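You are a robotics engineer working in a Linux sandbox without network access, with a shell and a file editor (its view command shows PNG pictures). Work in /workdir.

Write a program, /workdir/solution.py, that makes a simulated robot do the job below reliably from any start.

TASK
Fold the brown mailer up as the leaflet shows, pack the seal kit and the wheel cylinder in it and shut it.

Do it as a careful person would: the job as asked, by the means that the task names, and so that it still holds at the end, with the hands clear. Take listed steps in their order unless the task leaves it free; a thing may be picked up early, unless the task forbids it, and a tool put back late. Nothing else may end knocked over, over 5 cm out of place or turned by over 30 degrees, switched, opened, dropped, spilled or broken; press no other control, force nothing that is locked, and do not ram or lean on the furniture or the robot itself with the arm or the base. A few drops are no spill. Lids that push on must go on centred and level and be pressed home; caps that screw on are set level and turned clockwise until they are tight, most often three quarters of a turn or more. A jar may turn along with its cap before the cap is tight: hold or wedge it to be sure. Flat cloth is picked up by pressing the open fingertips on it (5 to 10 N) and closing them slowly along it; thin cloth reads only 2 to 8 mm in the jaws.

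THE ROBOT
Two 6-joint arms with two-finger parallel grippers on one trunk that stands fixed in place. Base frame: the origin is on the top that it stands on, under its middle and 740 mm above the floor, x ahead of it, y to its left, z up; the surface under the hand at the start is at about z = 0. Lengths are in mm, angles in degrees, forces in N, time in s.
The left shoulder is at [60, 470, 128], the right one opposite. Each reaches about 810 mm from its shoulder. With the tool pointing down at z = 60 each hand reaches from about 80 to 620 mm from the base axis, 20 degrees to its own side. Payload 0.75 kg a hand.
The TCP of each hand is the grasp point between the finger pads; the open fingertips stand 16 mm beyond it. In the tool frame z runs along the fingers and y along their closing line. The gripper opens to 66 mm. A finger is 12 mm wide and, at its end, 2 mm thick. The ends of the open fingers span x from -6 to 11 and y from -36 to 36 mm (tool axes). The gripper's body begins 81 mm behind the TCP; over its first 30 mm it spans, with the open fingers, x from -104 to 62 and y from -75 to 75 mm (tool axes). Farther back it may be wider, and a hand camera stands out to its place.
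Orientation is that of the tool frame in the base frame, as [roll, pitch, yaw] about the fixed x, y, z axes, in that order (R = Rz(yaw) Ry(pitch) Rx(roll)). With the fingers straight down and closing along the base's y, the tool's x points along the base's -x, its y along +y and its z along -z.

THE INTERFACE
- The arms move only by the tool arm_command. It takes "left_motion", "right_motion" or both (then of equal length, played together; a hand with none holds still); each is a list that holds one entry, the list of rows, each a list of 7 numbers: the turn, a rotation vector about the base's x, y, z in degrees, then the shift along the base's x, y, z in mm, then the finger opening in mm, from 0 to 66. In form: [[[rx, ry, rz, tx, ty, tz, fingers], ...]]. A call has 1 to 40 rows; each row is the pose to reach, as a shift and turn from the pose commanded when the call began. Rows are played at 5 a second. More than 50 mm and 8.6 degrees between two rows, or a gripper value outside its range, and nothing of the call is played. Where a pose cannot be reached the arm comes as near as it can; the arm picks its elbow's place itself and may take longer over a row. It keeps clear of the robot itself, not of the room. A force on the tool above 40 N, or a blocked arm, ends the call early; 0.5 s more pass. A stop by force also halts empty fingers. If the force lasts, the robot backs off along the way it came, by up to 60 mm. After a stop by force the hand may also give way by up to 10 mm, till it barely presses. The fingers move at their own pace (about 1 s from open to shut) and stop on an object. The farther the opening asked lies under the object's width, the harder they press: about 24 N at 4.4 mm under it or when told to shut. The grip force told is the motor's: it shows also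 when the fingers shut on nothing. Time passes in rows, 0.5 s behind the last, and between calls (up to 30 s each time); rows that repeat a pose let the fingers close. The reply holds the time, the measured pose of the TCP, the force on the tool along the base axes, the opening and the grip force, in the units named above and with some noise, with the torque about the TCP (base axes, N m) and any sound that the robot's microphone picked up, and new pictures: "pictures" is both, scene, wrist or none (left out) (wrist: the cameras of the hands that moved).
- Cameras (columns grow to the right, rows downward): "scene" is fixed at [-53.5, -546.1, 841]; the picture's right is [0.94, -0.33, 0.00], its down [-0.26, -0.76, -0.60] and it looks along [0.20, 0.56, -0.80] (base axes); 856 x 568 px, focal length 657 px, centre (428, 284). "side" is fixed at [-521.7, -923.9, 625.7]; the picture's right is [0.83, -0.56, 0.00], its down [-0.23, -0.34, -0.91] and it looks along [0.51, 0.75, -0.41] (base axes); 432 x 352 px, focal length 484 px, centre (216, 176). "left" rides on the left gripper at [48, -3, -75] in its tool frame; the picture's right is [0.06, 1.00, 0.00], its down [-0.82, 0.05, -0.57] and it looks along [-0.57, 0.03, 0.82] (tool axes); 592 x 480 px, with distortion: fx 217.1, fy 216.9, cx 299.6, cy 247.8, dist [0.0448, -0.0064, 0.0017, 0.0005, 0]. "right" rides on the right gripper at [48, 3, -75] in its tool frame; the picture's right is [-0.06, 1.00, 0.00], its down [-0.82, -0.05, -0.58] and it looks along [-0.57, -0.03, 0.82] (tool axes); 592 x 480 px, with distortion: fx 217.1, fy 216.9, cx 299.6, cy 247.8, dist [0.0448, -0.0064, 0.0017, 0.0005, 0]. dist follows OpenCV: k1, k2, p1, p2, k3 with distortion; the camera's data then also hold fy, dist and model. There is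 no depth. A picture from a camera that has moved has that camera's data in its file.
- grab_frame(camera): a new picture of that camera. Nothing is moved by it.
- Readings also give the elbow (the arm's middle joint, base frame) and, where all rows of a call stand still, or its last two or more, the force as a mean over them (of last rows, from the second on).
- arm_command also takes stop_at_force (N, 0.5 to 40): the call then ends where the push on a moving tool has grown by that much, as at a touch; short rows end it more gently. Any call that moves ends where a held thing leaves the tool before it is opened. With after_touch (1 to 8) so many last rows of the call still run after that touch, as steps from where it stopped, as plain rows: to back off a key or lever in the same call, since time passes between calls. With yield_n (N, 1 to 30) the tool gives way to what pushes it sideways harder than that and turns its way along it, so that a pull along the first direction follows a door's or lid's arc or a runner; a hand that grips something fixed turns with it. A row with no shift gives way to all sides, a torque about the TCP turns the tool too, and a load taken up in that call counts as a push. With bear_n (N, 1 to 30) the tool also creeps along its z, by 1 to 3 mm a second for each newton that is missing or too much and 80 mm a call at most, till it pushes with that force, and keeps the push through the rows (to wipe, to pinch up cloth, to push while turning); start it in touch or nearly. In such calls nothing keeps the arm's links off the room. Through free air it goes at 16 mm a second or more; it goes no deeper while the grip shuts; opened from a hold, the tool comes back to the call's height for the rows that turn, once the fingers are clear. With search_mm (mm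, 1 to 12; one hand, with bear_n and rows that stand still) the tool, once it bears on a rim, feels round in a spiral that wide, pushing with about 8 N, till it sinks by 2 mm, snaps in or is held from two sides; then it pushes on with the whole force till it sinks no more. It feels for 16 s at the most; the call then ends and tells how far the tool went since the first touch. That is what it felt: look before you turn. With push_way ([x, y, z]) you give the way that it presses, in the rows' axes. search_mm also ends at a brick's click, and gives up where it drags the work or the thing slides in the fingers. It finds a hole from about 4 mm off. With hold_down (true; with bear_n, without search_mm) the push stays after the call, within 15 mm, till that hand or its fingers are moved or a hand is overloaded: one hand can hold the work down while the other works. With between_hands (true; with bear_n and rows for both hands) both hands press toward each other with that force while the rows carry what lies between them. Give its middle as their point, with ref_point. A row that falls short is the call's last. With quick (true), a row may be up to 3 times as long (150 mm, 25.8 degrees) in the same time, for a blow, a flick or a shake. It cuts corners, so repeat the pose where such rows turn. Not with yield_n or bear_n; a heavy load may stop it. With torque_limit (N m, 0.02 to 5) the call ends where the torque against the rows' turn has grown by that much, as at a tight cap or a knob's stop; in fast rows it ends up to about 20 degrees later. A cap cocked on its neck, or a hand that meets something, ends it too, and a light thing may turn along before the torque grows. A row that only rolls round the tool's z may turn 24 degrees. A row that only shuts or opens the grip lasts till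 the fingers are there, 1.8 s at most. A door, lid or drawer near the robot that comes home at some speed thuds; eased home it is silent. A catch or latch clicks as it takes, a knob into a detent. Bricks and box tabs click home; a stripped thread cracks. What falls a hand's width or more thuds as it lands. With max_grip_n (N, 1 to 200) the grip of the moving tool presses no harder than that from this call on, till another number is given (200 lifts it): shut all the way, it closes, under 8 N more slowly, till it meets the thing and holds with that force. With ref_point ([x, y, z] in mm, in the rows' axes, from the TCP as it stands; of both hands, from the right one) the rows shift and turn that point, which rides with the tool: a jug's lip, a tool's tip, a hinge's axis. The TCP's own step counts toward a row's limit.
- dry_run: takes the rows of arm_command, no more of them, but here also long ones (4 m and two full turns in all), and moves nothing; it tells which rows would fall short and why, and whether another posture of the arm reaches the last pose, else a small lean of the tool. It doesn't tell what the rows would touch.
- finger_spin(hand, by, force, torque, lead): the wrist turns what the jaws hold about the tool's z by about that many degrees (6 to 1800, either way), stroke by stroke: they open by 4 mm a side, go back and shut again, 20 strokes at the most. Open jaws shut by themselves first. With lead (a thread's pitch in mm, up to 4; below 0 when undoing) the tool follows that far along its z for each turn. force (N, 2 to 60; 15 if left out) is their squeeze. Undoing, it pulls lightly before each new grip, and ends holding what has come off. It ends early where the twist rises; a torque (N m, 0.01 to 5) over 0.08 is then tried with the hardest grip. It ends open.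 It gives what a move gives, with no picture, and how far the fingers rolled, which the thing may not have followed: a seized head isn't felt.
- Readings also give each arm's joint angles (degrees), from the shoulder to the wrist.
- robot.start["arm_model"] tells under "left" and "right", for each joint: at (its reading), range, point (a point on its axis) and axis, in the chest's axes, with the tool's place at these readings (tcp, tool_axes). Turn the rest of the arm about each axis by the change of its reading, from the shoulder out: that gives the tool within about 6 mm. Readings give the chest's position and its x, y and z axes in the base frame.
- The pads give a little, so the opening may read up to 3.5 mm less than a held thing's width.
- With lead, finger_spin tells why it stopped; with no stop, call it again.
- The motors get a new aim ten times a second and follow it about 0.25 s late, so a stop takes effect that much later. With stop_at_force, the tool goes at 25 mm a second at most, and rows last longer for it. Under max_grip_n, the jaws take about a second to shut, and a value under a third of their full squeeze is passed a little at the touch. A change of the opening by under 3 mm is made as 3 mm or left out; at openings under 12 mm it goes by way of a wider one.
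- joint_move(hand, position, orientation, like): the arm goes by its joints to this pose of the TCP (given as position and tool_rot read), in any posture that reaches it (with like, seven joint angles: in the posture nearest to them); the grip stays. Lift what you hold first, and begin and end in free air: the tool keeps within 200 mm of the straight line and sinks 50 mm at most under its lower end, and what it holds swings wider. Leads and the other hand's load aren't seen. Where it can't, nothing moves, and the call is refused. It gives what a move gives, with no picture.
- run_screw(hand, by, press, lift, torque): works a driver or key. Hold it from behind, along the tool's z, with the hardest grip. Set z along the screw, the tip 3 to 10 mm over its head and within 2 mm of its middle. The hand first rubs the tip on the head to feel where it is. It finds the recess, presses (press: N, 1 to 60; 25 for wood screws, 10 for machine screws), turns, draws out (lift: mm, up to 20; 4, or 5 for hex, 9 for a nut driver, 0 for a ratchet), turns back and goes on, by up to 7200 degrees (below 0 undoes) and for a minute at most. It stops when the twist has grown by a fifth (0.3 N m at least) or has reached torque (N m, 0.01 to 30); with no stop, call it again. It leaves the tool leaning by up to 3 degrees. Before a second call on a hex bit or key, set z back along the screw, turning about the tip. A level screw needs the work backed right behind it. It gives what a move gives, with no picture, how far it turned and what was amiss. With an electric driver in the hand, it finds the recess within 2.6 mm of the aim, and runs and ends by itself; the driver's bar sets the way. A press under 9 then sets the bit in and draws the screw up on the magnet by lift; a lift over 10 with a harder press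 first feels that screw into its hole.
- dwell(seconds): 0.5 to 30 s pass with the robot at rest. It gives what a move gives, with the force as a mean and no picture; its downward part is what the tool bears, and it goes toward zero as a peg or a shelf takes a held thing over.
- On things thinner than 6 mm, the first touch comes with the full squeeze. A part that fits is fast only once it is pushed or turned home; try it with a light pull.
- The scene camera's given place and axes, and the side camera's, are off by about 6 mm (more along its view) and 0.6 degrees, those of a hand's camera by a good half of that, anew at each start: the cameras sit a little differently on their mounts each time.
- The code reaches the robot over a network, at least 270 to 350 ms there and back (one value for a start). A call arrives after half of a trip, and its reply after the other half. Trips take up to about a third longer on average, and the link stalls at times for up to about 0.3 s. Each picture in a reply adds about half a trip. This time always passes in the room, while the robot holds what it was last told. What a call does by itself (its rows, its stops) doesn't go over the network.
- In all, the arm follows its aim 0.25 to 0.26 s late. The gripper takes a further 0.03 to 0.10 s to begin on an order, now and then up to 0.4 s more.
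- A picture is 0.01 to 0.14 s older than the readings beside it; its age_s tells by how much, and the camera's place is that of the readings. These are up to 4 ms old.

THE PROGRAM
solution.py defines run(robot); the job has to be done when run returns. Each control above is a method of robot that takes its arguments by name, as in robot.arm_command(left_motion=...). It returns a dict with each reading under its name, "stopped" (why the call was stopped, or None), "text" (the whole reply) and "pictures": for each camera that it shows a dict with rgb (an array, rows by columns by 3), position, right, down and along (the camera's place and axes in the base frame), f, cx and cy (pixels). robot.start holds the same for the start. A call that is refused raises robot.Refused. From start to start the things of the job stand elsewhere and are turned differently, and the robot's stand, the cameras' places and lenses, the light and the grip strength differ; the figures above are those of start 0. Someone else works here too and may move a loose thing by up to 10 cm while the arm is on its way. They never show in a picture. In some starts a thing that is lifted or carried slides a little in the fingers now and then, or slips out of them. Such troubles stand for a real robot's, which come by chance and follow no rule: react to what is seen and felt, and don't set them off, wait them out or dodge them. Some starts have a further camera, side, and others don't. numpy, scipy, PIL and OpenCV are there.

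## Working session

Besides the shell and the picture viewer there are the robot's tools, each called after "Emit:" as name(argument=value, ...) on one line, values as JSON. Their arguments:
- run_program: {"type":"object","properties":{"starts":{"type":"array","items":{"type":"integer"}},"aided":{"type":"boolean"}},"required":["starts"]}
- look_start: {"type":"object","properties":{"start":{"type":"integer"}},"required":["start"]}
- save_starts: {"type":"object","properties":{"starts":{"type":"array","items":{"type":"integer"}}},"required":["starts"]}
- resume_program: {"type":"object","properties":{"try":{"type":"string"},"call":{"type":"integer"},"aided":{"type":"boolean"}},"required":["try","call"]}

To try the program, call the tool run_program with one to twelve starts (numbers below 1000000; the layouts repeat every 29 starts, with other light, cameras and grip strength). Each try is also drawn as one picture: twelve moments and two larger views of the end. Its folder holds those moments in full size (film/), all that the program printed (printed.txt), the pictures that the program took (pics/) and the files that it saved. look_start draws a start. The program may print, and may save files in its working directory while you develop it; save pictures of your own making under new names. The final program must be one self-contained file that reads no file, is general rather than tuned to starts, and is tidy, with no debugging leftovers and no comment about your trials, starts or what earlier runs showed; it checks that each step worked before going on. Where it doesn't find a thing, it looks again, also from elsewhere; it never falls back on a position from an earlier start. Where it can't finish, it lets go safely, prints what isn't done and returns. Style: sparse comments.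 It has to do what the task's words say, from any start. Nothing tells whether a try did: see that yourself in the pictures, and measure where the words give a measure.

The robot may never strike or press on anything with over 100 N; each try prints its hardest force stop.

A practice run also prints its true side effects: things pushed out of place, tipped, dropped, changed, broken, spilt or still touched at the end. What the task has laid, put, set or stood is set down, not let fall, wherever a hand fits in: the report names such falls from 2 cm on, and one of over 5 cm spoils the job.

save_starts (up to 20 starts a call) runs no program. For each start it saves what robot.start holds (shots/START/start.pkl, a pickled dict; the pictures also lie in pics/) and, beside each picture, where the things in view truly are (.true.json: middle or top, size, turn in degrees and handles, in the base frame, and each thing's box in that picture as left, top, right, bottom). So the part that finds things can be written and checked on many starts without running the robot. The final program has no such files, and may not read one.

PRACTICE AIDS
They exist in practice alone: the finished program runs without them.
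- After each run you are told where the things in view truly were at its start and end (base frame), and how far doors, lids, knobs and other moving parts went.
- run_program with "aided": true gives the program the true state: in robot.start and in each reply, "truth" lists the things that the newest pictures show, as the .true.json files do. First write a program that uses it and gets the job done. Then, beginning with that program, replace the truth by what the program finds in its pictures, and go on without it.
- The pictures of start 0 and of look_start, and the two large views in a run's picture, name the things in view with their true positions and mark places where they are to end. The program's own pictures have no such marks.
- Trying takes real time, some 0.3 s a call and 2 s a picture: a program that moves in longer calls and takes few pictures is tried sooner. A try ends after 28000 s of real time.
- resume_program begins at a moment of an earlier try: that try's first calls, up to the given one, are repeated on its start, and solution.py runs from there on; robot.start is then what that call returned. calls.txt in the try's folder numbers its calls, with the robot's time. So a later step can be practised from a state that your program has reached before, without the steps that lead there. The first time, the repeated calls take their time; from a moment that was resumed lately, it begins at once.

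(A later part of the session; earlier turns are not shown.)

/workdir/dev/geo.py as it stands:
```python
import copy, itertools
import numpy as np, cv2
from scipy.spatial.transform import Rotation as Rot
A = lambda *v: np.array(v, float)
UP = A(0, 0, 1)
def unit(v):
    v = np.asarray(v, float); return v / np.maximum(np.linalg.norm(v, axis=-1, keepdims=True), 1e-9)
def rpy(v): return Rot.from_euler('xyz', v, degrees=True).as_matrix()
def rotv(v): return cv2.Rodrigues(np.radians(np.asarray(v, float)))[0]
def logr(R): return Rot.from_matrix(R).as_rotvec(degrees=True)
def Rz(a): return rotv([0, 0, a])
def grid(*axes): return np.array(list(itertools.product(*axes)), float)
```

```bash
cd /workdir; wc -l dev/*.py; cat b.sh; cat dev/job.py
```

```text
   98 dev/act.py
  162 dev/arm.py
   35 dev/box.py
   12 dev/c.py
   30 dev/cal4.py
   49 dev/chk.py
   70 dev/dbg.py
   13 dev/e10.py
   15 dev/ed.py
   12 dev/geo.py
  343 dev/job.py
   15 dev/lay.py
   71 dev/lib0.py
   72 dev/plan.py
  178 dev/see.py
    8 dev/t1.py
   14 dev/t2.py
   30 dev/t3.py
   10 dev/tab.py
   21 dev/util.py
   24 dev/vt.py
    6 dev/x1.py
   17 dev/x2.py
 1305 total
#!/bin/bash
# b.sh 'python lines': dev build
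cd /workdir; (cat dev/geo.py dev/box.py dev/arm.py dev/see.py dev/act.py dev/job.py dev/dbg.py; for a in "$@"; do if [ -f "$a" ]; then cat "$a"; else echo "$a"; fi; done) > solution.py; python3 -m py_compile solution.py
TOUR = [((285, 280, 210, 35, 0, -35), (295, 10, 190, 70, 5, -65)), ((195, 215, 135, 180, 55, -150), (135, -50, 100, 115, 15, -85)),
        ((235, 190, 140, -80, 55, 135), (155, -95, 110, 160, 45, -110)), ((105, 270, 150, -60, 55, -140), (215, -35, 110, 40, 35, 155)),
        ((140, 255, 105, 5, 45, 180), (315, 45, 185, 125, 40, 25)), ((245, 290, 130, -135, 35, -10), (215, -95, 160, 75, 45, -10))]
def start(b):
    """Finds the blank, and from pictures of it the errors of the arms and of the cameras."""
    def overview():
        v = take_view(b, 'scene', (.1, .01)); return v if find_flat(v, A(150, 150, 0), (200, 180)) else None
    for _ in range(3):
        b.rigs = {k: Guess(np.zeros(18), SCENE_DOUBT if k == 'scene' else ARM_DOUBT) for k in ('left', 'right', 'scene')}
        first = overview(); views = [first] if first else []; place = Guess(first.place.x if first else (150, 150, 0), (60, 60, 30))
        for poses in TOUR:
            b.go({h: h.swing(A(*k[:3]), aim(*k[3:]), 66) for h, k in zip(b.hands, poses)}, speed=42, turn=7.8)
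            for h in b.hands:
                h.learn(); v = take_view(b, h.name, (.35, .1))
                if find_flat(v, place.x, (40, 12) if views else (200, 180)):
                    if not views: place = Guess(v.place.x, (60, 60, 30))
                    views.append(v); flat = calibrate(views, place); h.real = h.kin.warped(b.rigs[h.name].x)
                else: log('  tour miss', h.name, support([v]))
        last = first and overview()
        if last and np.abs(last.place.x - place.x).max() > 4 or min(sum(v.hand is h for v in views) for h in b.hands) < 4: log('  again'); continue
        pin(b, place)
        refine(views, flat, (3, 3)); good, seen = support(views)
        if good > .85 * seen: break
    else: raise Failed
    for h in b.hands: h.real = h.kin.warped(b.rigs[h.name].x)
    log('  cal', place.x, good, seen, *(b.rigs[k].x for k in b.rigs), np.sqrt(np.mean([v.own.x ** 2 for v in views], 0)) * 10)
    b.rigs = {k: Guess(g.x, 1e-3) for k, g in b.rigs.items()}; b.box.p, b.box.yaw = A(*place.x[:2], 0), place.x[2]
DEPTH = cv2.distanceTransform(cv2.morphologyEx(np.uint8(PANEL_MAP >= 0), cv2.MORPH_CLOSE, np.ones((5, 5))), cv2.DIST_L2, 5)
def depth(P):
    """How far points lie inside the flat blank's outline."""
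    u, v = np.clip(P[..., :2] + CHART, 0, 499).astype(int).T; return DEPTH[v, u].T
def drag(b, x, y, goal, hands, tol):
    """Moves the flat blank with hands that press on it already. It takes two to turn it. It draws back early and goes forward late."""
    m = b.box
    for _ in range(4):
        yaw = goal if len(hands) > 1 else m.yaw
        if abs(yaw - m.yaw) < tol * .42 and np.linalg.norm(A(x, y, 0) - m.p) < tol or min(depth(m.local(h.tip())) for h in hands) < 11: break
        spot = {h: (m.local(h.tip()), h.aimed()[0] - h.tip()) for h in hands}
        turn, step = (yaw - m.yaw) * 1.12, (A(x, y, 0) - m.p) * 1.05; n = int(max(abs(turn) / 3, np.linalg.norm(step) / 10)) + 1
        pace = lambda t: A(t if turn < 8 else t * t if step[0] > 0 else 1 - (1 - t) ** 3, t, t)
        def at(p, lead, t):
            shift = step * pace(t) + Rz(m.yaw + turn * t) @ p - m.way(*p)
            return m.at(*p) + shift + lead * (1 - t, 1 - t, 1) + unit(shift) * 7 * t,
        before = A(*m.p[:2], m.yaw); b.go({h: [at(*spot[h], k / n) for k in range(1, n + 1)] for h in hands}, bear_n=8, **DOWNWARD); show(b, 'moved', *hands)
        look(b, place=A(x, y, yaw), was=before)
SPOTS = np.array([p for p in grid(range(-100, 260, 10), range(-210, 211, 10), (3,)) if depth(p) > 16])
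def turn1(b):
    """Slides the flat blank to where the left hand can get at its flaps."""
    m, L, R = b.box, b.L, b.R; stance = {L: aim(-10, 0, 0), R: aim(108, 30, 0)}; goal = A(*STATIONS['back']); b.station = 'back'
    for k in range(10):
        turn = (goal[2] - m.yaw + 180) % 360 - 180; m.yaw = goal[2] - turn
        if abs(turn) < 4 + k / 3 and np.linalg.norm(m.p[:2] - goal[:2]) < 10 + k: return
        for part in [f for f in (1, .7, .5, .3) if abs(turn) * f < 52] + [0]:
            yaw = m.yaw + turn * part; end = A(min(goal[0], 372 - 280 * np.cos(np.radians(max(abs(yaw) - 16, 0)))), goal[1], 0)
            P = np.array([SPOTS @ Rz(m.yaw).T + m.p, SPOTS @ Rz(yaw).T + end]); x, y = P[..., 0], P[..., 1]; slip = (P[1] - P[0]) @ Rz((m.yaw + yaw) / 2)
            safe = np.minimum(depth(SPOTS + .17 * slip), depth(SPOTS + .35 * slip)) > 14
            far = np.linalg.norm(P[..., :2] - L.kin.point[0][:2], axis=2).min(0); left = safe & (far > 215) & ((x > 70) & (x < 280) & (np.hypot(x, y) > 170)).all(0); right = safe & ((x > 135) & (x < 285) & (np.abs(y - 50) < 75)).all(0)
            gap = np.where(left[:, None] & right, (y[:, :, None] - y[:, None]).min(0), 0) if part else -np.linalg.norm(SPOTS[:, None], axis=2) + 999 * left[:, None]
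            i, j = np.unravel_index((gap + (gap > 165) * (200 + 1.3 * np.minimum(far, 275)[:, None])).argmax(), gap.shape)
            if gap[i, j] > 165: break
        spots = {L: SPOTS[i], R: SPOTS[j]} if part else {L: SPOTS[i]}; goals = lambda: {h: (m.at(*p), stance[h]) for h, p in spots.items()}; log('  stage', part, end, yaw, *spots.values(), gap[i, j])
        b.go({h: h.swing(p + 90 * UP, Q, 0) for h, (p, Q) in goals().items()}); before = m.p; look(b)
        if np.linalg.norm(m.p - before) > 15: continue
        try: hold(b, goals(), 6, 'drag'); drag(b, *end[:2], yaw, list(spots), 6 if part == 1 else 14); let_go(b, spots, 70); look(b)
        except Blocked:
            for h in spots: back_out(b, h)
            look(b, place=A(*end[:2], yaw), was=A(*m.p[:2], m.yaw))
    raise Failed
def flip(b, h, hinge, out, length, Q, to=36):
    """Bends a flat flap up: one fingertip presses on the card by the crease, the jaws draw the other against the flap's edge,
    and the hand turns about the crease. Q gives the hand for each tilt."""
    off = pad(Q(15), 66); other = lambda: h.tip(TIP - (off - TIP) * h.width() / 66); mine = lambda: h.tip(TIP + (off - TIP) * h.width() / 66); tilt = 1.8
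    def tell(t): log('   ', t, 'out', b.box.local(mine()), 'in', b.box.local(other()), 'tilt %.1f' % tilt, 'F', (h.get('force') @ Rz(b.box.yaw)).round(), 'w', h.width(), h.get('gripper_force'))
    for gap in A(0, 4, 8) + (2.5 if give(h) > .45 else 5):
        touch(b, h, hinge + out * (length + gap), Q(7), off); table = mine()[2]
        if table < .7: break
    force = float(np.interp(give(h), (.3, .6), (11, 14))); p = h.aimed(off)[0] + 2 * UP; b.go({h: [(p, Q(7)), (p - 2 * out, Q(tilt))]}, off=off, hold=0); b.go({h: [(None,)]}, hold=6, bear_n=force, **DOWNWARD); tell('down'); card = other()[2]
    for _ in range(5):
        miss = mine()[2] - table - max(0, other()[2] - card)
        if -.3 < miss < .4: break
        tilt += (miss - .1) * .7; b.go({h: [(None, Q(tilt))]}, off=2 * TIP - off, hold=2, bear_n=force, **DOWNWARD)
    b.go({h: [(None, None, 45)]}, hold=4, max_grip_n=force * .7); tell('nip')
    p, R = h.true(); pivot = (hinge + 1.5 * UP - p) @ R
    if h.width() > 54.5:
        b.go({h: [(h.aimed(pivot)[0] - 11 * out, Q(tilt - to))]}, off=pivot, turn=4, bear_n=force * .75, hold=0, **DOWNWARD); tell('flip'); peek(b, 'flip', h.name)
    p, R = h.tip(pivot), h.aimed()[1]; rock = lambda a: rotv(out * a) @ R
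    b.go({h: [(p + 10 * UP, None, min(66, h.width() + 4)), (p + 17 * UP, rock(14), 66), (p + 22 * UP, rock(-14)), (p + 60 * UP + 14 * out, Q(0))]}, off=pivot, speed=12, hold=0, max_grip_n=200); b.resync(h)
FLAPS = dict(innerR=(A(-28, -160), 90, 63, 90), front=(A(-51.5, -38), 0, 65.1, -90), tuck=(A(216.1, -22), 180, 58.1, 90), innerL=(A(-10, 160), -90, 63, -90))
def raise_edge(b, h, name):
    """Sees to it that a finger fits under the edge of a flap."""
    m = b.box; at, heading, length, roll = FLAPS[name]; roll = roll if h is b.L else -90
    Q = lambda t: m.aim(heading, t, roll); off = pad(Q(15), 66); out = lambda: -m.way(*Rz(heading)[:, 0]); flat = at - length * Rz(heading)[:2, 0]; raised = lambda: m.on(name, *flat, 0)[2] > 6.5
    if raised(): return
    travel(b, h, (m.at(*flat, 60) + 10 * out(), Q(6)), grip=66, off=off); look(b)
    for _ in range(3):
        flip(b, h, m.at(*at, 0), out(), length, Q); look(b, **{name: 13})
        if raised(): return
    raise Blocked
def scoop(b, h, name, flat, heading, roll, skew=0):
    """Gets the lower finger under the raised edge of a flap."""
    raise_edge(b, h, name); m = b.box; R = m.aim(heading + skew, 40, roll); off = pad(R, 66); out = -m.way(*Rz(heading)[:, 0]); edge = m.on(name, *flat, 0); edge[2] = max(edge[2] * .3 + 1.5, edge[2] - 18)
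    travel(b, h, (edge + 12 * out + 60 * UP + 20 * out * (edge[2] > 10), R), grip=66, off=off)
    b.go({h: [(edge + 12 * out + 12 * UP,)]}, off=off, speed=14); b.settle({h: (edge + 10 * out + 5 * UP, R)}, off=off, n=1, tol=0); b.settle({h: (edge + 6 * out, R)}, off=off, n=2); show(b, 'low', h, off=off)
    b.go({h: [(edge - 17 * out,)]}, off=off, speed=6); show(b, 'under', h, off=off)
def flips(b):
    travel(b, b.R, (A(300, -150, 150), aim(90, 20, 0)))
    for name in ('innerR', 'front', 'tuck'): raise_edge(b, b.L, name)
def crease(b, h, name, at, a0, forces):
    """Folds a wall over nearly flat, as its crease springs back by half."""
    m = b.box; follow(b, h, arc(at, a0, 140), tries=0); p0 = h.tip(); way = m.way(-.3 * PANELS[name][2][0], 0, -.95); angles = np.arange(175, 120, -5)
    try:
        for f in forces:
            b.go({h: [(None,)]}, hold=7, bear_n=f, push_way=[*map(float, way)]); got = np.interp(h.tip()[2], [at(a)[0][2] for a in angles], angles)
            peek(b, 'deep%d' % f, 'scene', **{name: 160}); log('    got', got, 'F', h.get('force'), m.local(h.tip()))
            if got >= 159: break
        h.sunk(h.tip() - p0 + way * (f - 8) * give(h))
    except Blocked: pass
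    b.go({h: arc(at, 150, 75, 12)})
def hold_outer(b, u):
    m, R = b.box, b.R; Q = m.aim(85 if u < 0 else 97, 45, 0)
    if b.holding(R, u): return
    let_go(b, [R]); travel(b, R, (m.at(u, -155, 70), Q)); hold(b, {R: (m.at(u, -141, 3), Q)}, 18, u); look(b)
def chain(a): return dict(back=a, lid=a * .2, tuck=12)
def back_up(b):
    m, L = b.box, b.L; hold_outer(b, -8); scoop(b, L, 'tuck', (274.2, -22), 180, 90); Q = L.aimed()[1]; off = pad(Q, 66); at = lambda a: (m.on('tuck', 254, -22, 0, **chain(a)), Q)
    b.go({L: arc(at, m.angle['back'] + 2, 58, 6)}, off=off, speed=15); peek(b, 'up', 'scene', **chain(58))
    b.go({L: arc(at, 58, 22, 6) + [(at(20)[0] + m.way(45, 0, 0),)]}, off=off, speed=20); look(b, back=27, lid=1, tuck=10)
def back_over(b):
    """Lifts the lid with the finger deep under the tuck flap, so that its tip need not cross a crease, then slides down to the back wall."""
    m, L = b.box, b.L; hold_outer(b, -8); k = dict(m.angle); a0 = max(67, k['back'] - 6); stance = blend(m, 110, 170, (180, 48, 180), (180, 32, 180)); Q = stance(a0)
    at = lambda a: face(m, 'lid', np.interp(a, (95, 135), (129, 124)), -60, stance(a))(0, back=a); along, up = Q @ unit([.33, 0, -1]), Q @ unit([1, 0, .33])
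    def lift(t):
        now = dict(back=k['back'] + (a0 - k['back']) * t, lid=k['lid'] + 9 * t); P = np.array([m.on(n, u, -30, 0, **now) for n, u in (('lid', 199 + 4 * t), ('lid', 216), ('tuck', 274))])
        return P[0] + up * ((P - P[0]) @ up).min() - 9 * Q[:, 0], Q
    if k['back'] < 62:
        p = lift(0)[0] - 9 * up; travel(b, L, (p + 80 * along - 13 * up, Q)); b.go({L: [(p,)]}, speed=15); peek(b, 'under', 'scene')
        b.go({L: [lift(t) for t in np.linspace(0, 1, 7)]}, speed=15); peek(b, 'up', 'scene', back=a0, lid=9)
    else: travel(b, L, (at(a0)[0] + m.way(50, 0, 10), Q))
    b.go({L: [at(a0)]}, speed=12); peek(b, 'down', 'scene', back=66, lid=4, tuck=14)
    crease(b, L, 'back', at, a0, (20, 23, 25, 26)); b.go({L: [(at(75)[0] + m.way(30, 0, 0),)]}); b.resync(L); look(b, back=93, lid=1, bearL=-38, bearR=-38)
def turn2(b):
    m, L, R = b.box, b.L, b.R; let_go(b, [R], 70); travel(b, R, (A(270, -110, 150), aim(90, 30, 0)))
    pose = lambda: (m.on('tuck', 250, 5), rotv(m.way(0, 90 - m.angle['back'] - m.angle['lid'] - m.angle['tuck'], 0)) @ m.aim(-90, 14, 0))
    if L.tip()[2] < 200 and m.local(L.tip())[0] > 50: travel(b, L, (m.at(130, -30, 255), m.aim(-150, 20, 60)))
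    elif L.tip()[2] < 200: travel(b, L, (m.at(-70, 40, 265), pose()[1]))
    carry(b, L, pose, 'front', 14); travel(b, L, (m.at(-110, 40, 230), m.aim(-45, 10, -45)), grip=36)
def front_up(b):
    m, L = b.box, b.L; hold_outer(b, 6); scoop(b, L, 'front', (-116.6, -38), 0, -90, skew=-18); Q = L.aimed()[1]; off = pad(Q, 66); at = lambda a: (m.on('front', -100, -38, -5 * min(a / 45, 1), front=a), Q)
    follow(b, L, arc(at, 5, 92), off, tries=0); peek(b, 'up', 'scene', front=90)
    b.go({L: arc(at, 92, 40) + [(at(40)[0] + m.way(-30, 10, 5),), (at(40)[0] + m.way(-30, 10, 40),)]}, off=off); look(b, front=48)
def front_over(b):
    m, L = b.box, b.L; hold_outer(b, 6); at = lambda a: face(m, 'front', np.interp(a, (95, 135), (-104, -111)), -62, blend(m, 60, 170, (-32, 42, -160), (-26, 30, -160)))(a); a0 = max(m.angle['front'] - 3, 35); p, Q = at(a0)
    travel(b, L, (p + m.way(-22, 15, 50), Q), (p + m.way(-22, 5, 3), Q)); b.go({L: [(p,)]}, speed=12); peek(b, 'ready')
    crease(b, L, 'front', at, a0, (22, 24, 25, 26)); b.go({L: [(at(75)[0] + m.way(-20, 10, 60),)]}); b.resync(L); look(b, front=93, fearL=-38, fearR=-38)
def hold_in(b, s, v, force):
    """Straddles the front wall and presses on the floor with the inner finger."""
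    h = s.hold; Q = s.aim(-114, 22, 197) if s.k > 0 else s.aim(-136, 12, 198); p = s.at(-30, v, 3); off = finger(Q, s.way(1, 0, 0), 66)
    if b.holding(h, v): return
    if h in b.holds: b.go({h: [(h.tip() + 25 * UP,)]}, speed=15); b.resync(h)
    else: travel(b, h, (p + s.way(-75, 40, 100), Q), (p + s.way(-8, 0, 74), Q), grip=66, off=off)
    hold(b, {h: (p, Q)}, force, v); look(b)
def hold_ears(b, s): hold_in(b, s, *((14, 20) if s.k > 0 else (47, 20)))
def hold_side(b, s): hold_in(b, s, *((40, 18) if s.k > 0 else (47, 20)))
def hold_left(b):
    m = b.box; let_go(b, [b.R], 70); travel(b, b.R, (A(270, -110, 150), aim(90, 30, 0)))
    carry(b, b.L, lambda: (m.on('front', -92, 15), rotv(m.way(0, -4, 0)) @ m.aim(-90, 25, 180)), 'R')
def sweep(b, s, name, e, stance, more=()):
    """Sweeps an ear round from the side with the inner face of one finger, low down, so that its wall does not lean."""
< truncated lines 197-209 >
..., (p + s.way(-15, -60, 25), Q), (p + s.way(-10, -28, 0), Q)); b.go({h: [(p,)]}, speed=15); peek(b, 'ready')
    follow(b, h, arc(at, a0, 168, 16), tries=1, most=10); peek(b, 'over', 'scene', **s.all(bear=163))
    b.go({h: arc(at, 168, 60, 14) + [(s.at(10, -150, 50),)]}); look(b, **s.all(bear=87, back=lean))
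def ear_f(b, s): sweep(b, s, 'fear', -1, blend(s, 90, 150, (78, 50, -8), (91, 48, -8)), [(102, 34, 29, 0), (116, 35, 31, 0), (128, 35, 33, 0), (140, 36, 33, 0), (152, 36, 33, 0), (164, 36, 33, 0), (176, 36, 33, 0)])
def upright(b, s, name):
    """Nudges the front or back wall to just short of upright, where the side wall fits over its ear."""
    m, h = b.box, s.work; hold_side(b, s); Q = s.aim(88, 30, 0) if name == 'front' else s.aim(80, 50, 0); over = {1: 2 if name == 'front' else 5.5, -1: -3}
    def at(a, way):
        if name == 'front': return s.face('front', -102, -58, Q, inner=way < 0)(a)
        return s.face('lid', 200, -60, Q, inner=way < 0)(m.angle['lid'], back=a)
    for _ in range(4):
        a = m.angle[name]; way = np.sign(88 - a); p = at(a - way * (11 if name == 'front' else 5), way)[0]; via = [(p + s.way(0, -75, 50), Q), (p + s.way(0, -20, 30), Q)]
        if 85.8 < a < (91 if name == 'front' else 90): break
        travel(b, h, *via); b.settle({h: (p, Q)}, n=2); follow(b, h, [at(87.5 + way * over[way], way)], tries=2, most=6, near=1); peek(b, 'nudge', 'scene')
        b.go({h: [(p,)] + via[::-1]}, speed=12); look(b, 5, **{name: 87}); over[way] += np.clip((87.5 - m.angle[name]) * way, -4, 4)
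def front_upright(b, s): upright(b, s, 'front')
def back_upright(b, s): upright(b, s, 'back')
def lid_back(b, s):
    """Bends the lid back, out of the hands' way."""
    m, h = b.box, s.work; hold_side(b, s); Q = s.aim(38, 42, 150); k = dict(m.angle); mix = lambda name, to, t: k[s.n(name)] + (to - k[s.n(name)]) * t
    at = lambda t: (s.on('wing', 188, -100, 7, lid=mix('lid', -42, t), wing=mix('wing', -28, t)), Q)
    travel(b, h, (at(-.25)[0] + s.way(0, -10, 0), Q)); b.go({h: [at(t) for t in np.linspace(0, 1, 5)]}, speed=15); peek(b, 'bent', 'scene', lid=-40, wingR=-25)
    b.go({h: [at(t) for t in (.75, .5, .25, 0)] + [(s.at(0, -130, 150),)]}, speed=15); look(b, **s.all(lid=-14, wing=-3))
def curl(a): return dict(outer=a, top=6 + a * .06, inner=10 + a * .2)
def side_up(b, s):
    h = s.work; hold_side(b, s); scoop(b, h, s.n('inner'), (-6, -223 * s.k), 90 * s.k, -90 * s.k); Q = h.aimed()[1]; off = pad(Q, 66); at = lambda a: (s.on('inner', -6, -200, 0, **curl(a)), Q)
    b.go({h: arc(at, s.angle('outer') + 2, 74, 8)}, off=off, speed=15); peek(b, 'up', 'scene', **s.all(**curl(74)))
    b.go({h: arc(at, 74, 25, 8) + [(at(25)[0] + s.way(0, -45, z),) for z in (0, 90)]}, off=off, speed=20); look(b, **s.all(**curl(36)))
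def side_over(b, s):
    """Rolls the side flap over the ears with open jaws and pinches it shut. A flap that has sprung half open again is taken up from where it is."""
    m, h = b.box, s.work; hold_side(b, s); Q = lambda t: rotv(m.way(0, -15, 0)) @ s.aim(90, t, 90); lead = lambda w: finger(Q(0), s.way(0, 1, 0), w); clicks = b.clicks
    at = lambda outer, g, tilt, w: (s.on('inner', -10, -213, 0, outer=outer, top=g * .47, inner=g * .53) - Q(tilt) @ (lead(w) - TIP), Q(tilt), w)
    way = (84, 50, 10, 66), (86, 75, 12, 66), (88, 100, 12, 64), (90, 120, 12, 56), (90, 135, 10, 48), (90, 148, 8, 39), (90, 158, 6, 31); bent = s.angle('top') + s.angle('inner')
    if bent < 75:
        e = s.on('inner', -10, -223, 0); top = lambda a: s.on('inner', -10, -223, 0, **curl(a)) + s.way(0, -6, -13)
        travel(b, h, (e + s.way(0, -60, 60), s.aim(90, 12, 0)), (e + s.way(0, -40, 0), Q(8)), (e + s.way(0, -25, -13), Q(8)), grip=66, off=lead(66)); h.learn()
        b.go({h: [(top(a),) for a in np.linspace(s.angle('outer'), 75, 4)]}, off=lead(66), speed=15); look(b, **s.all(**curl(75)))
    elif bent < 165 or s.angle('outer') < 80:
        rear = lambda a, t, w: (s.on('outer', -10, -132, 0, outer=a) + Q(t) @ (lead(w) - TIP), Q(t), w); a0 = s.angle('outer') - 10; way = way[3 + (bent > 125):]
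        travel(b, h, (rear(a0, 46, 66)[0] + s.way(0, -45, 60), Q(46)), grip=66); h.learn(); steer(b, h, [rear(a0, 46, 66), rear(a0 / 2 + 45, 46, 66), rear(90, 42, 66), rear(90, 24, 58)])
    else: travel(b, h, (s.at(-10, -85, 110), Q(4)), grip=40); b.settle({h: (s.at(-10, -85, 80), Q(4))}, n=2); b.go({h: [(s.at(-10, -85, 19),)]}, speed=12); way = ()
    lag = steer(b, h, [at(*k) for k in way[:-4]]) + steer(b, h, [at(*k) for k in way[-4:]], m.way(1, 0, 0), renew=False)
    b.go({h: [(s.at(-10, -85, 20 + lag[2]) + lag * A(1, 1, 0), Q(4), 0)]}, hold=8, renew=False); peek(b, 'pinch', h.name, **s.all(outer=90, top=76, inner=103, fear=90, bear=90)); show(b, 'pinch', h)
    seat(b, s, clicks); look(b, **s.all(outer=90, top=80, inner=99, fear=90, bear=90))
    if s.end not in b.seated: raise Failed
def seat(b, s, clicks):
    """The jaws slide down the side wall with a light grip, which drags its tab into the slot."""
    h = s.work; move = lambda by, **kw: b.go({h: [(h.aimed()[0] + by,)]}, renew=False, **kw)
    for grip, force, pull in ((10, 22, 0), (13, 26, 3)):
        if pull:
            move(0, hold=3, max_grip_n=6)
            for _ in range(3): move((22 - h.tip()[2]) * UP, speed=8)
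        h.rebase(); move(0, hold=4, max_grip_n=grip)
        try: move(s.way(0, -pull, 0), hold=8, bear_n=force, **DOWNWARD)
        except Blocked: pass
        peek(b, 'bear', h.name, **s.all(top=80, inner=99)); show(b, 'bear', h)
        if b.clicks > clicks: b.seated.add(s.end); break
    move(15 * UP, speed=8, hold=0); b.go({h: [(None, None, 34)]}, hold=3, renew=False); move(80 * UP, speed=15, hold=0, max_grip_n=200); b.resync(h)
def wall_pose(s, lean): return s.at(-8, -83.5, 44), rotv(s.m.way(0, -lean, 0)) @ s.aim(90, 0, 90)
def cross(b):
    m, s = b.box, Side(b, 'R'); let_go(b, [b.L], 110); travel(b, b.L, (m.at(-30, 120, 190), b.L.aimed()[1]), grip=66)
    carry(b, b.R, lambda: wall_pose(s, 16), 'L'); park(b, s)
def flip_left(b): raise_edge(b, b.L, 'innerL')
def hold_right(b):
    travel(b, b.L, (b.box.at(-20, 230, 150), b.box.aim(-90, 30, 0))); hold_ears(b, Side(b, 'L'))
def leave(b):
    L, R, m = b.L, b.R, b.box; travel(b, L, (m.at(-40, 230, 190), m.aim(-90, 20, 0))); let_go(b, [R], 120); look(b)
def item(b, name):
    peek(b, 'goods', 'right', 'scene')
    t = TRUTH.get(name) or {t['name']: t for t in b.r.start['truth']}[name]; yaw = t['yaw']
    return A(*t['centre'][:2], 0) + Rz(yaw) @ A(0, 6.5 * (name != 'seal kit'), 0), yaw
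def put(b, name, along, z, width, v, turn, lean=0):
    """Carries a thing into the tray. It is held along from its middle, with the fingertips z above the board."""
    m, h = b.box, b.R; p, yaw = item(b, name); yaw += turn; hand = rotv([lean, 0, 0]) @ aim(0, 13 + along / 3, 180); Q = Rz(yaw) @ hand; p = p + Rz(yaw) @ A(along, 0, 12 + z)
    travel(b, h, (p + 110 * UP, Q), grip=66); peek(b, 'high', 'right'); b.go({h: [(p + 40 * UP,)]}, speed=20); b.settle({h: (p + 35 * UP, Q)}); peek(b, 'above', 'right')
    b.go({h: [(p,)]}, speed=10); b.settle({h: (p, Q)}, n=1); b.go({h: [(None, None, 0)]}, hold=7); low = h.tip()[2]; show(b, 'grip', h)
    b.go({h: [(p + 120 * UP,)]}, speed=15); peek(b, 'lifted', 'right'); Q = Rz(m.yaw) @ hand; p = m.at(2 + along, v, low - 9)
    travel(b, h, (p + m.way(0, -60, 100), Q), (p + 90 * UP, Q)); b.settle({h: (p + 80 * UP, Q)}); look(b); b.go({h: [(p + 10 * UP,)]}, speed=12); b.settle({h: (p + 6 * UP, Q)}, n=2)
    b.go({h: [(p,)]}, speed=4); show(b, 'down', h); peek(b, 'down', 'right'); b.go({h: [(None, None, width + 12)]}, hold=4); b.go({h: [(p + 85 * UP,)]}, speed=15); look(b)
    log('  ', name, TRUTH.get(name) and (m.local(A(*TRUTH[name]['centre'])), TRUTH[name]['yaw'], TRUTH[name]['tilt']))
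def solvable(b, name, along):
    """Of the two ways to take a thing, the one that leaves the wrist the most room."""
    p, yaw = item(b, name); q = [b.R.kin.solve(p + 40 * UP, aim(yaw + t, 11, 180)) for t in (0, 180)]
    return 180 * int(np.argmin([999 if k is None else abs(k[5]) for k in q]))
def pack(b):
    travel(b, b.R, (A(300, -130, 190), aim(70, 0, 0)))
    turn = solvable(b, 'wheel cylinder', 15)
    put(b, 'seal kit', 4, 4, 46, -19, solvable(b, 'seal kit', 0)); put(b, 'wheel cylinder', 15, 7, 26, 30 if turn else 38, turn, 12)
    b.packed = True; travel(b, b.R, (b.box.at(-50, -60, 130), b.R.aimed()[1]), (b.box.at(-60, -200, 150), b.box.aim(90, 30, 0)))
def park(b, s): travel(b, s.work, (s.at(-50, -270, 150), s.aim(90, 30, 0)), grip=36)
def grip_wall(b, s):
    """Takes the side wall in the jaws and bears down on it. The other hand lets go of its wall."""
    h = s.work; p, Q = wall_pose(s, 33)
    if b.holding(h, 'wall'): return
    loose(b, Side(b, 'L' if s.k > 0 else 'R')); travel(b, h, (p - 100 * Q[:, 2] + s.way(0, -60, 0), Q), grip=40); clasp(b, h, lambda: wall_pose(s, 33)); b.press([h], 12, 'wall'); show(b, 'wall', h); look(b)
def loose(b, s):
    if b.holding(s.work, 'wall'): unclasp(b, s.work); park(b, s)
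def wing(b, s):
    """Turns a wing in with the flank of a finger on its edge, then pinches it flat on the lid."""
    m, h = b.box, s.work; grip_wall(b, Side(b, 'L' if s.k > 0 else 'R')); lid = m.angle['lid']; Q = lambda heading: s.aim(heading, np.interp(heading, (60, 103), (36, 56)), 0)
    def at(a, give, heading):
        m.angle['lid'] = lid + give; return s.face('wing', 160, -115, Q(heading))(a)
    p, R = at(s.angle('wing') - 16, 0, 90); travel(b, h, (p + s.way(0, -70, 40), R)); b.go({h: [(p,)]}, speed=15); h.learn(); peek(b, 'ready')
    steer(b, h, [at(*k) for k in ((15, 7, 88), (30, 12, 76), (45, 15, 62), (60, 14, 55), (75, 12, 60), (90, 8, 80))]); m.angle['lid'] = max(lid, 0); R = Q(103)
    at = lambda a, w, R=R: (s.on('wing', 168, -117, -2, wing=a) - R @ (finger(R, s.way(-1, 0, 0), w) - TIP), R, w)
    way = [at(*k) for k in ((90, 64), (104, 54), (120, 45), (138, 36), (154, 27))]; lag = steer(b, h, [at(90, 64, Q(85))] + way)
    b.go({h: [(s.on('lid', 168, -42, 3) + lag, R, 0)]}, hold=7); peek(b, 'pinch', h.name, **s.all(wing=175))
    b.go({h: way[::-1] + [(way[0][0] + s.way(0, -50, 30),)]}, speed=14); look(b, **s.all(wing=97, lid=0))
def astride(m, tilt): return rotv(m.way(0, tilt, 0)) @ m.aim(-90, np.interp(tilt, (-25, 0), (16, 32)), 0)
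def tuck_down(b):
    """Folds the tuck flap by pressing down on its edge with the flat of a finger, which leaves the lid standing."""
    m, h = b.box, b.L; loose(b, Side(b, 'R')); look(b); Q = m.aim(-22, 63, -90); k = m.angle; under = TIP + A(0, 2 + .44 * 22, 0) * -np.sign(Q[2, 1]) - A(0, 0, 22)
    at = lambda lid, a: (m.on('tuck', 274, 10, 0, lid=lid, tuck=a) - Q @ (under - TIP), Q); p = at(k['lid'], k['tuck'])[0]
    travel(b, h, (p + m.way(-70, 110, 10), Q), (p + m.way(-40, 20, 18), Q)); b.go({h: [(p + 14 * UP,)]}); b.settle({h: (p + 10 * UP, Q)}, n=1); peek(b, 'ready')
    way = [at(*k) for k in ((k['lid'], k['tuck']), (k['lid'], 28), (0, 45), (0, 62), (0, 80))] + [(m.on('tuck', 252, 0, -2, lid=0, tuck=a), Q) for a in (98, 115, 135)]
    steer(b, h, way); b.go({h: way[:2:-1] + [(way[3][0] + m.way(-30, 60, 25),)]}, speed=14); look(b, lid=0, tuck=72)
def corner(m, lid, a, tilt, r=29):
    """The jaws astride the crease between lid and tuck flap, the front finger r from it on the flap."""
    Q = astride(m, tilt); y = Q[:, 1] * np.sign(Q[:, 1] @ m.way(1, 0, 0)); p = m.on('tuck', 216 + r, 10, 0, lid=lid, tuck=a); F, t = m.frames(lid=lid)['lid']
    w = (t - p) @ F[:, 2] / (y @ F[:, 2]); return p + y * w / 2, Q, w
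def close(b):
    """Takes the corner of lid and tuck flap in the jaws, leads the flap in behind the front wall, and presses the lid home."""
    m, h = b.box, b.L; Q = lambda t: astride(m, t); k = m.angle
    at = lambda lid, a, r, t, w, off=1.5: (m.on('tuck', 216 + r, 10, -off, lid=lid, tuck=a) - Q(t) @ (finger(Q(t), m.way(-1, 0, 0), w) - TIP), Q(t), w)
    p = at(k['lid'], k['tuck'], 36, 0, 66, 18)[0]; travel(b, h, (p + m.way(-15, 140, 10), Q(0)), (p + m.way(0, 80, 10), Q(0)), grip=66); b.go({h: [(p,)]}); h.learn(); peek(b, 'ready')
    steer(b, h, [at(*k) for k in ((k['lid'] + 4, 82, 36, 4, 66), (6, 100, 32, 10, 60), (6, 120, 29, 16, 46))])
    steer(b, h, [corner(m, lid, 122, tilt) for lid, tilt in ((6, 20), (18, 10), (30, -2), (42, -13), (52, -22), (60, -26), (67, -28))])
    at = lambda a, t, w: (m.on('lid', 190, 10, -1, lid=a) - Q(t) @ (finger(Q(t), m.way(1, 0, 0), w) - TIP), Q(t), w)
    steer(b, h, [at(*k) for k in ((67, -12, 48), (68, 2, 66), (75, 8, 66), (82, 10, 66), (88, 10, 66), (92, 10, 66), (95, 10, 66))]); show(b, 'shut', h)
    b.go({h: [(h.tip() + 80 * UP,)]}, speed=10); b.call('dwell', seconds=3); look(b, lid=90, tuck=92, wingL=90, wingR=90)
def side_steps(end):
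    yield ear_b1, end, dict(bear=(30, 130))
    yield ear_b2, end, dict(bear=(82, 130))
    yield ear_f, end, dict(fear=(80, 130))
    yield side_up, end, dict(outer=(20, 80))
    if end == 'R': yield from ((front_upright, end, dict(front=(85, 90.5))), (back_upright, end, dict(back=(85, 90))))
    yield side_over, end, dict(outer=(82, 100), inner=(70, 115))
STEPS = [(start, '', {}), (turn1, '', {}), (flips, '', {}), (back_up, '', dict(back=(15, 110))), (back_over, '', dict(back=(88, 110))), (turn2, '', {}),
         (front_up, '', dict(front=(30, 110))), (front_over, '', dict(front=(88, 110))), (hold_left, '', {}), *side_steps('R'), (lid_back, 'R', dict(lid=(-40, -7))),
         (cross, '', {}), (flip_left, '', {}), (hold_right, '', {}), *side_steps('L'), (leave, '', {}), (pack, '', {}),
         (wing, 'R', dict(wing=(88, 130))), (wing, 'L', dict(wing=(88, 130))), (tuck_down, '', dict(tuck=(62, 120))), (close, '', dict(lid=(86, 100)))]
MOVERS = dict(back=turn1, front=turn2, R=hold_left, L=cross)
def astray(b):
    if not b.station or b.station == 'back' and b.box.angle['back'] > 12 or b.packed: return False
    x, y, yaw = STATIONS[b.station]; return abs(yaw - b.box.yaw) > 11 or np.linalg.norm(A(x, y, 0) - b.box.p) > 30
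def clear(b):
    for h in b.hands: unclasp(b, h) if b.holding(h, 'wall') else let_go(b, [h], 110)
def perform(b, step, end, goal):
    """Does a step until the creases stand within its goal."""
    s = Side(b, end or 'R'); goal = s.all(**goal); met = lambda: all(lo <= b.box.angle[k] <= hi for k, (lo, hi) in goal.items())
    for _ in range(3):
        if goal and met(): return
        try:
            if step not in MOVERS.values() and astray(b): log('  ASTRAY'); clear(b); MOVERS[b.station](b)
            step(b, s) if end else step(b)
            if met(): return
            log('  NOT MET', {k: round(b.box.angle[k]) for k in goal})
        except Blocked:
            log('  BLOCKED'); peek(b, 'blocked', 'scene', 'left', 'right')
            for h in b.hands:
                if h not in b.holds: back_out(b, h)
            look(b, 30, **{k: (b.box.angle[k] + lo) / 2 for k, (lo, _) in goal.items()})
    if not (goal and met()): raise Failed
```

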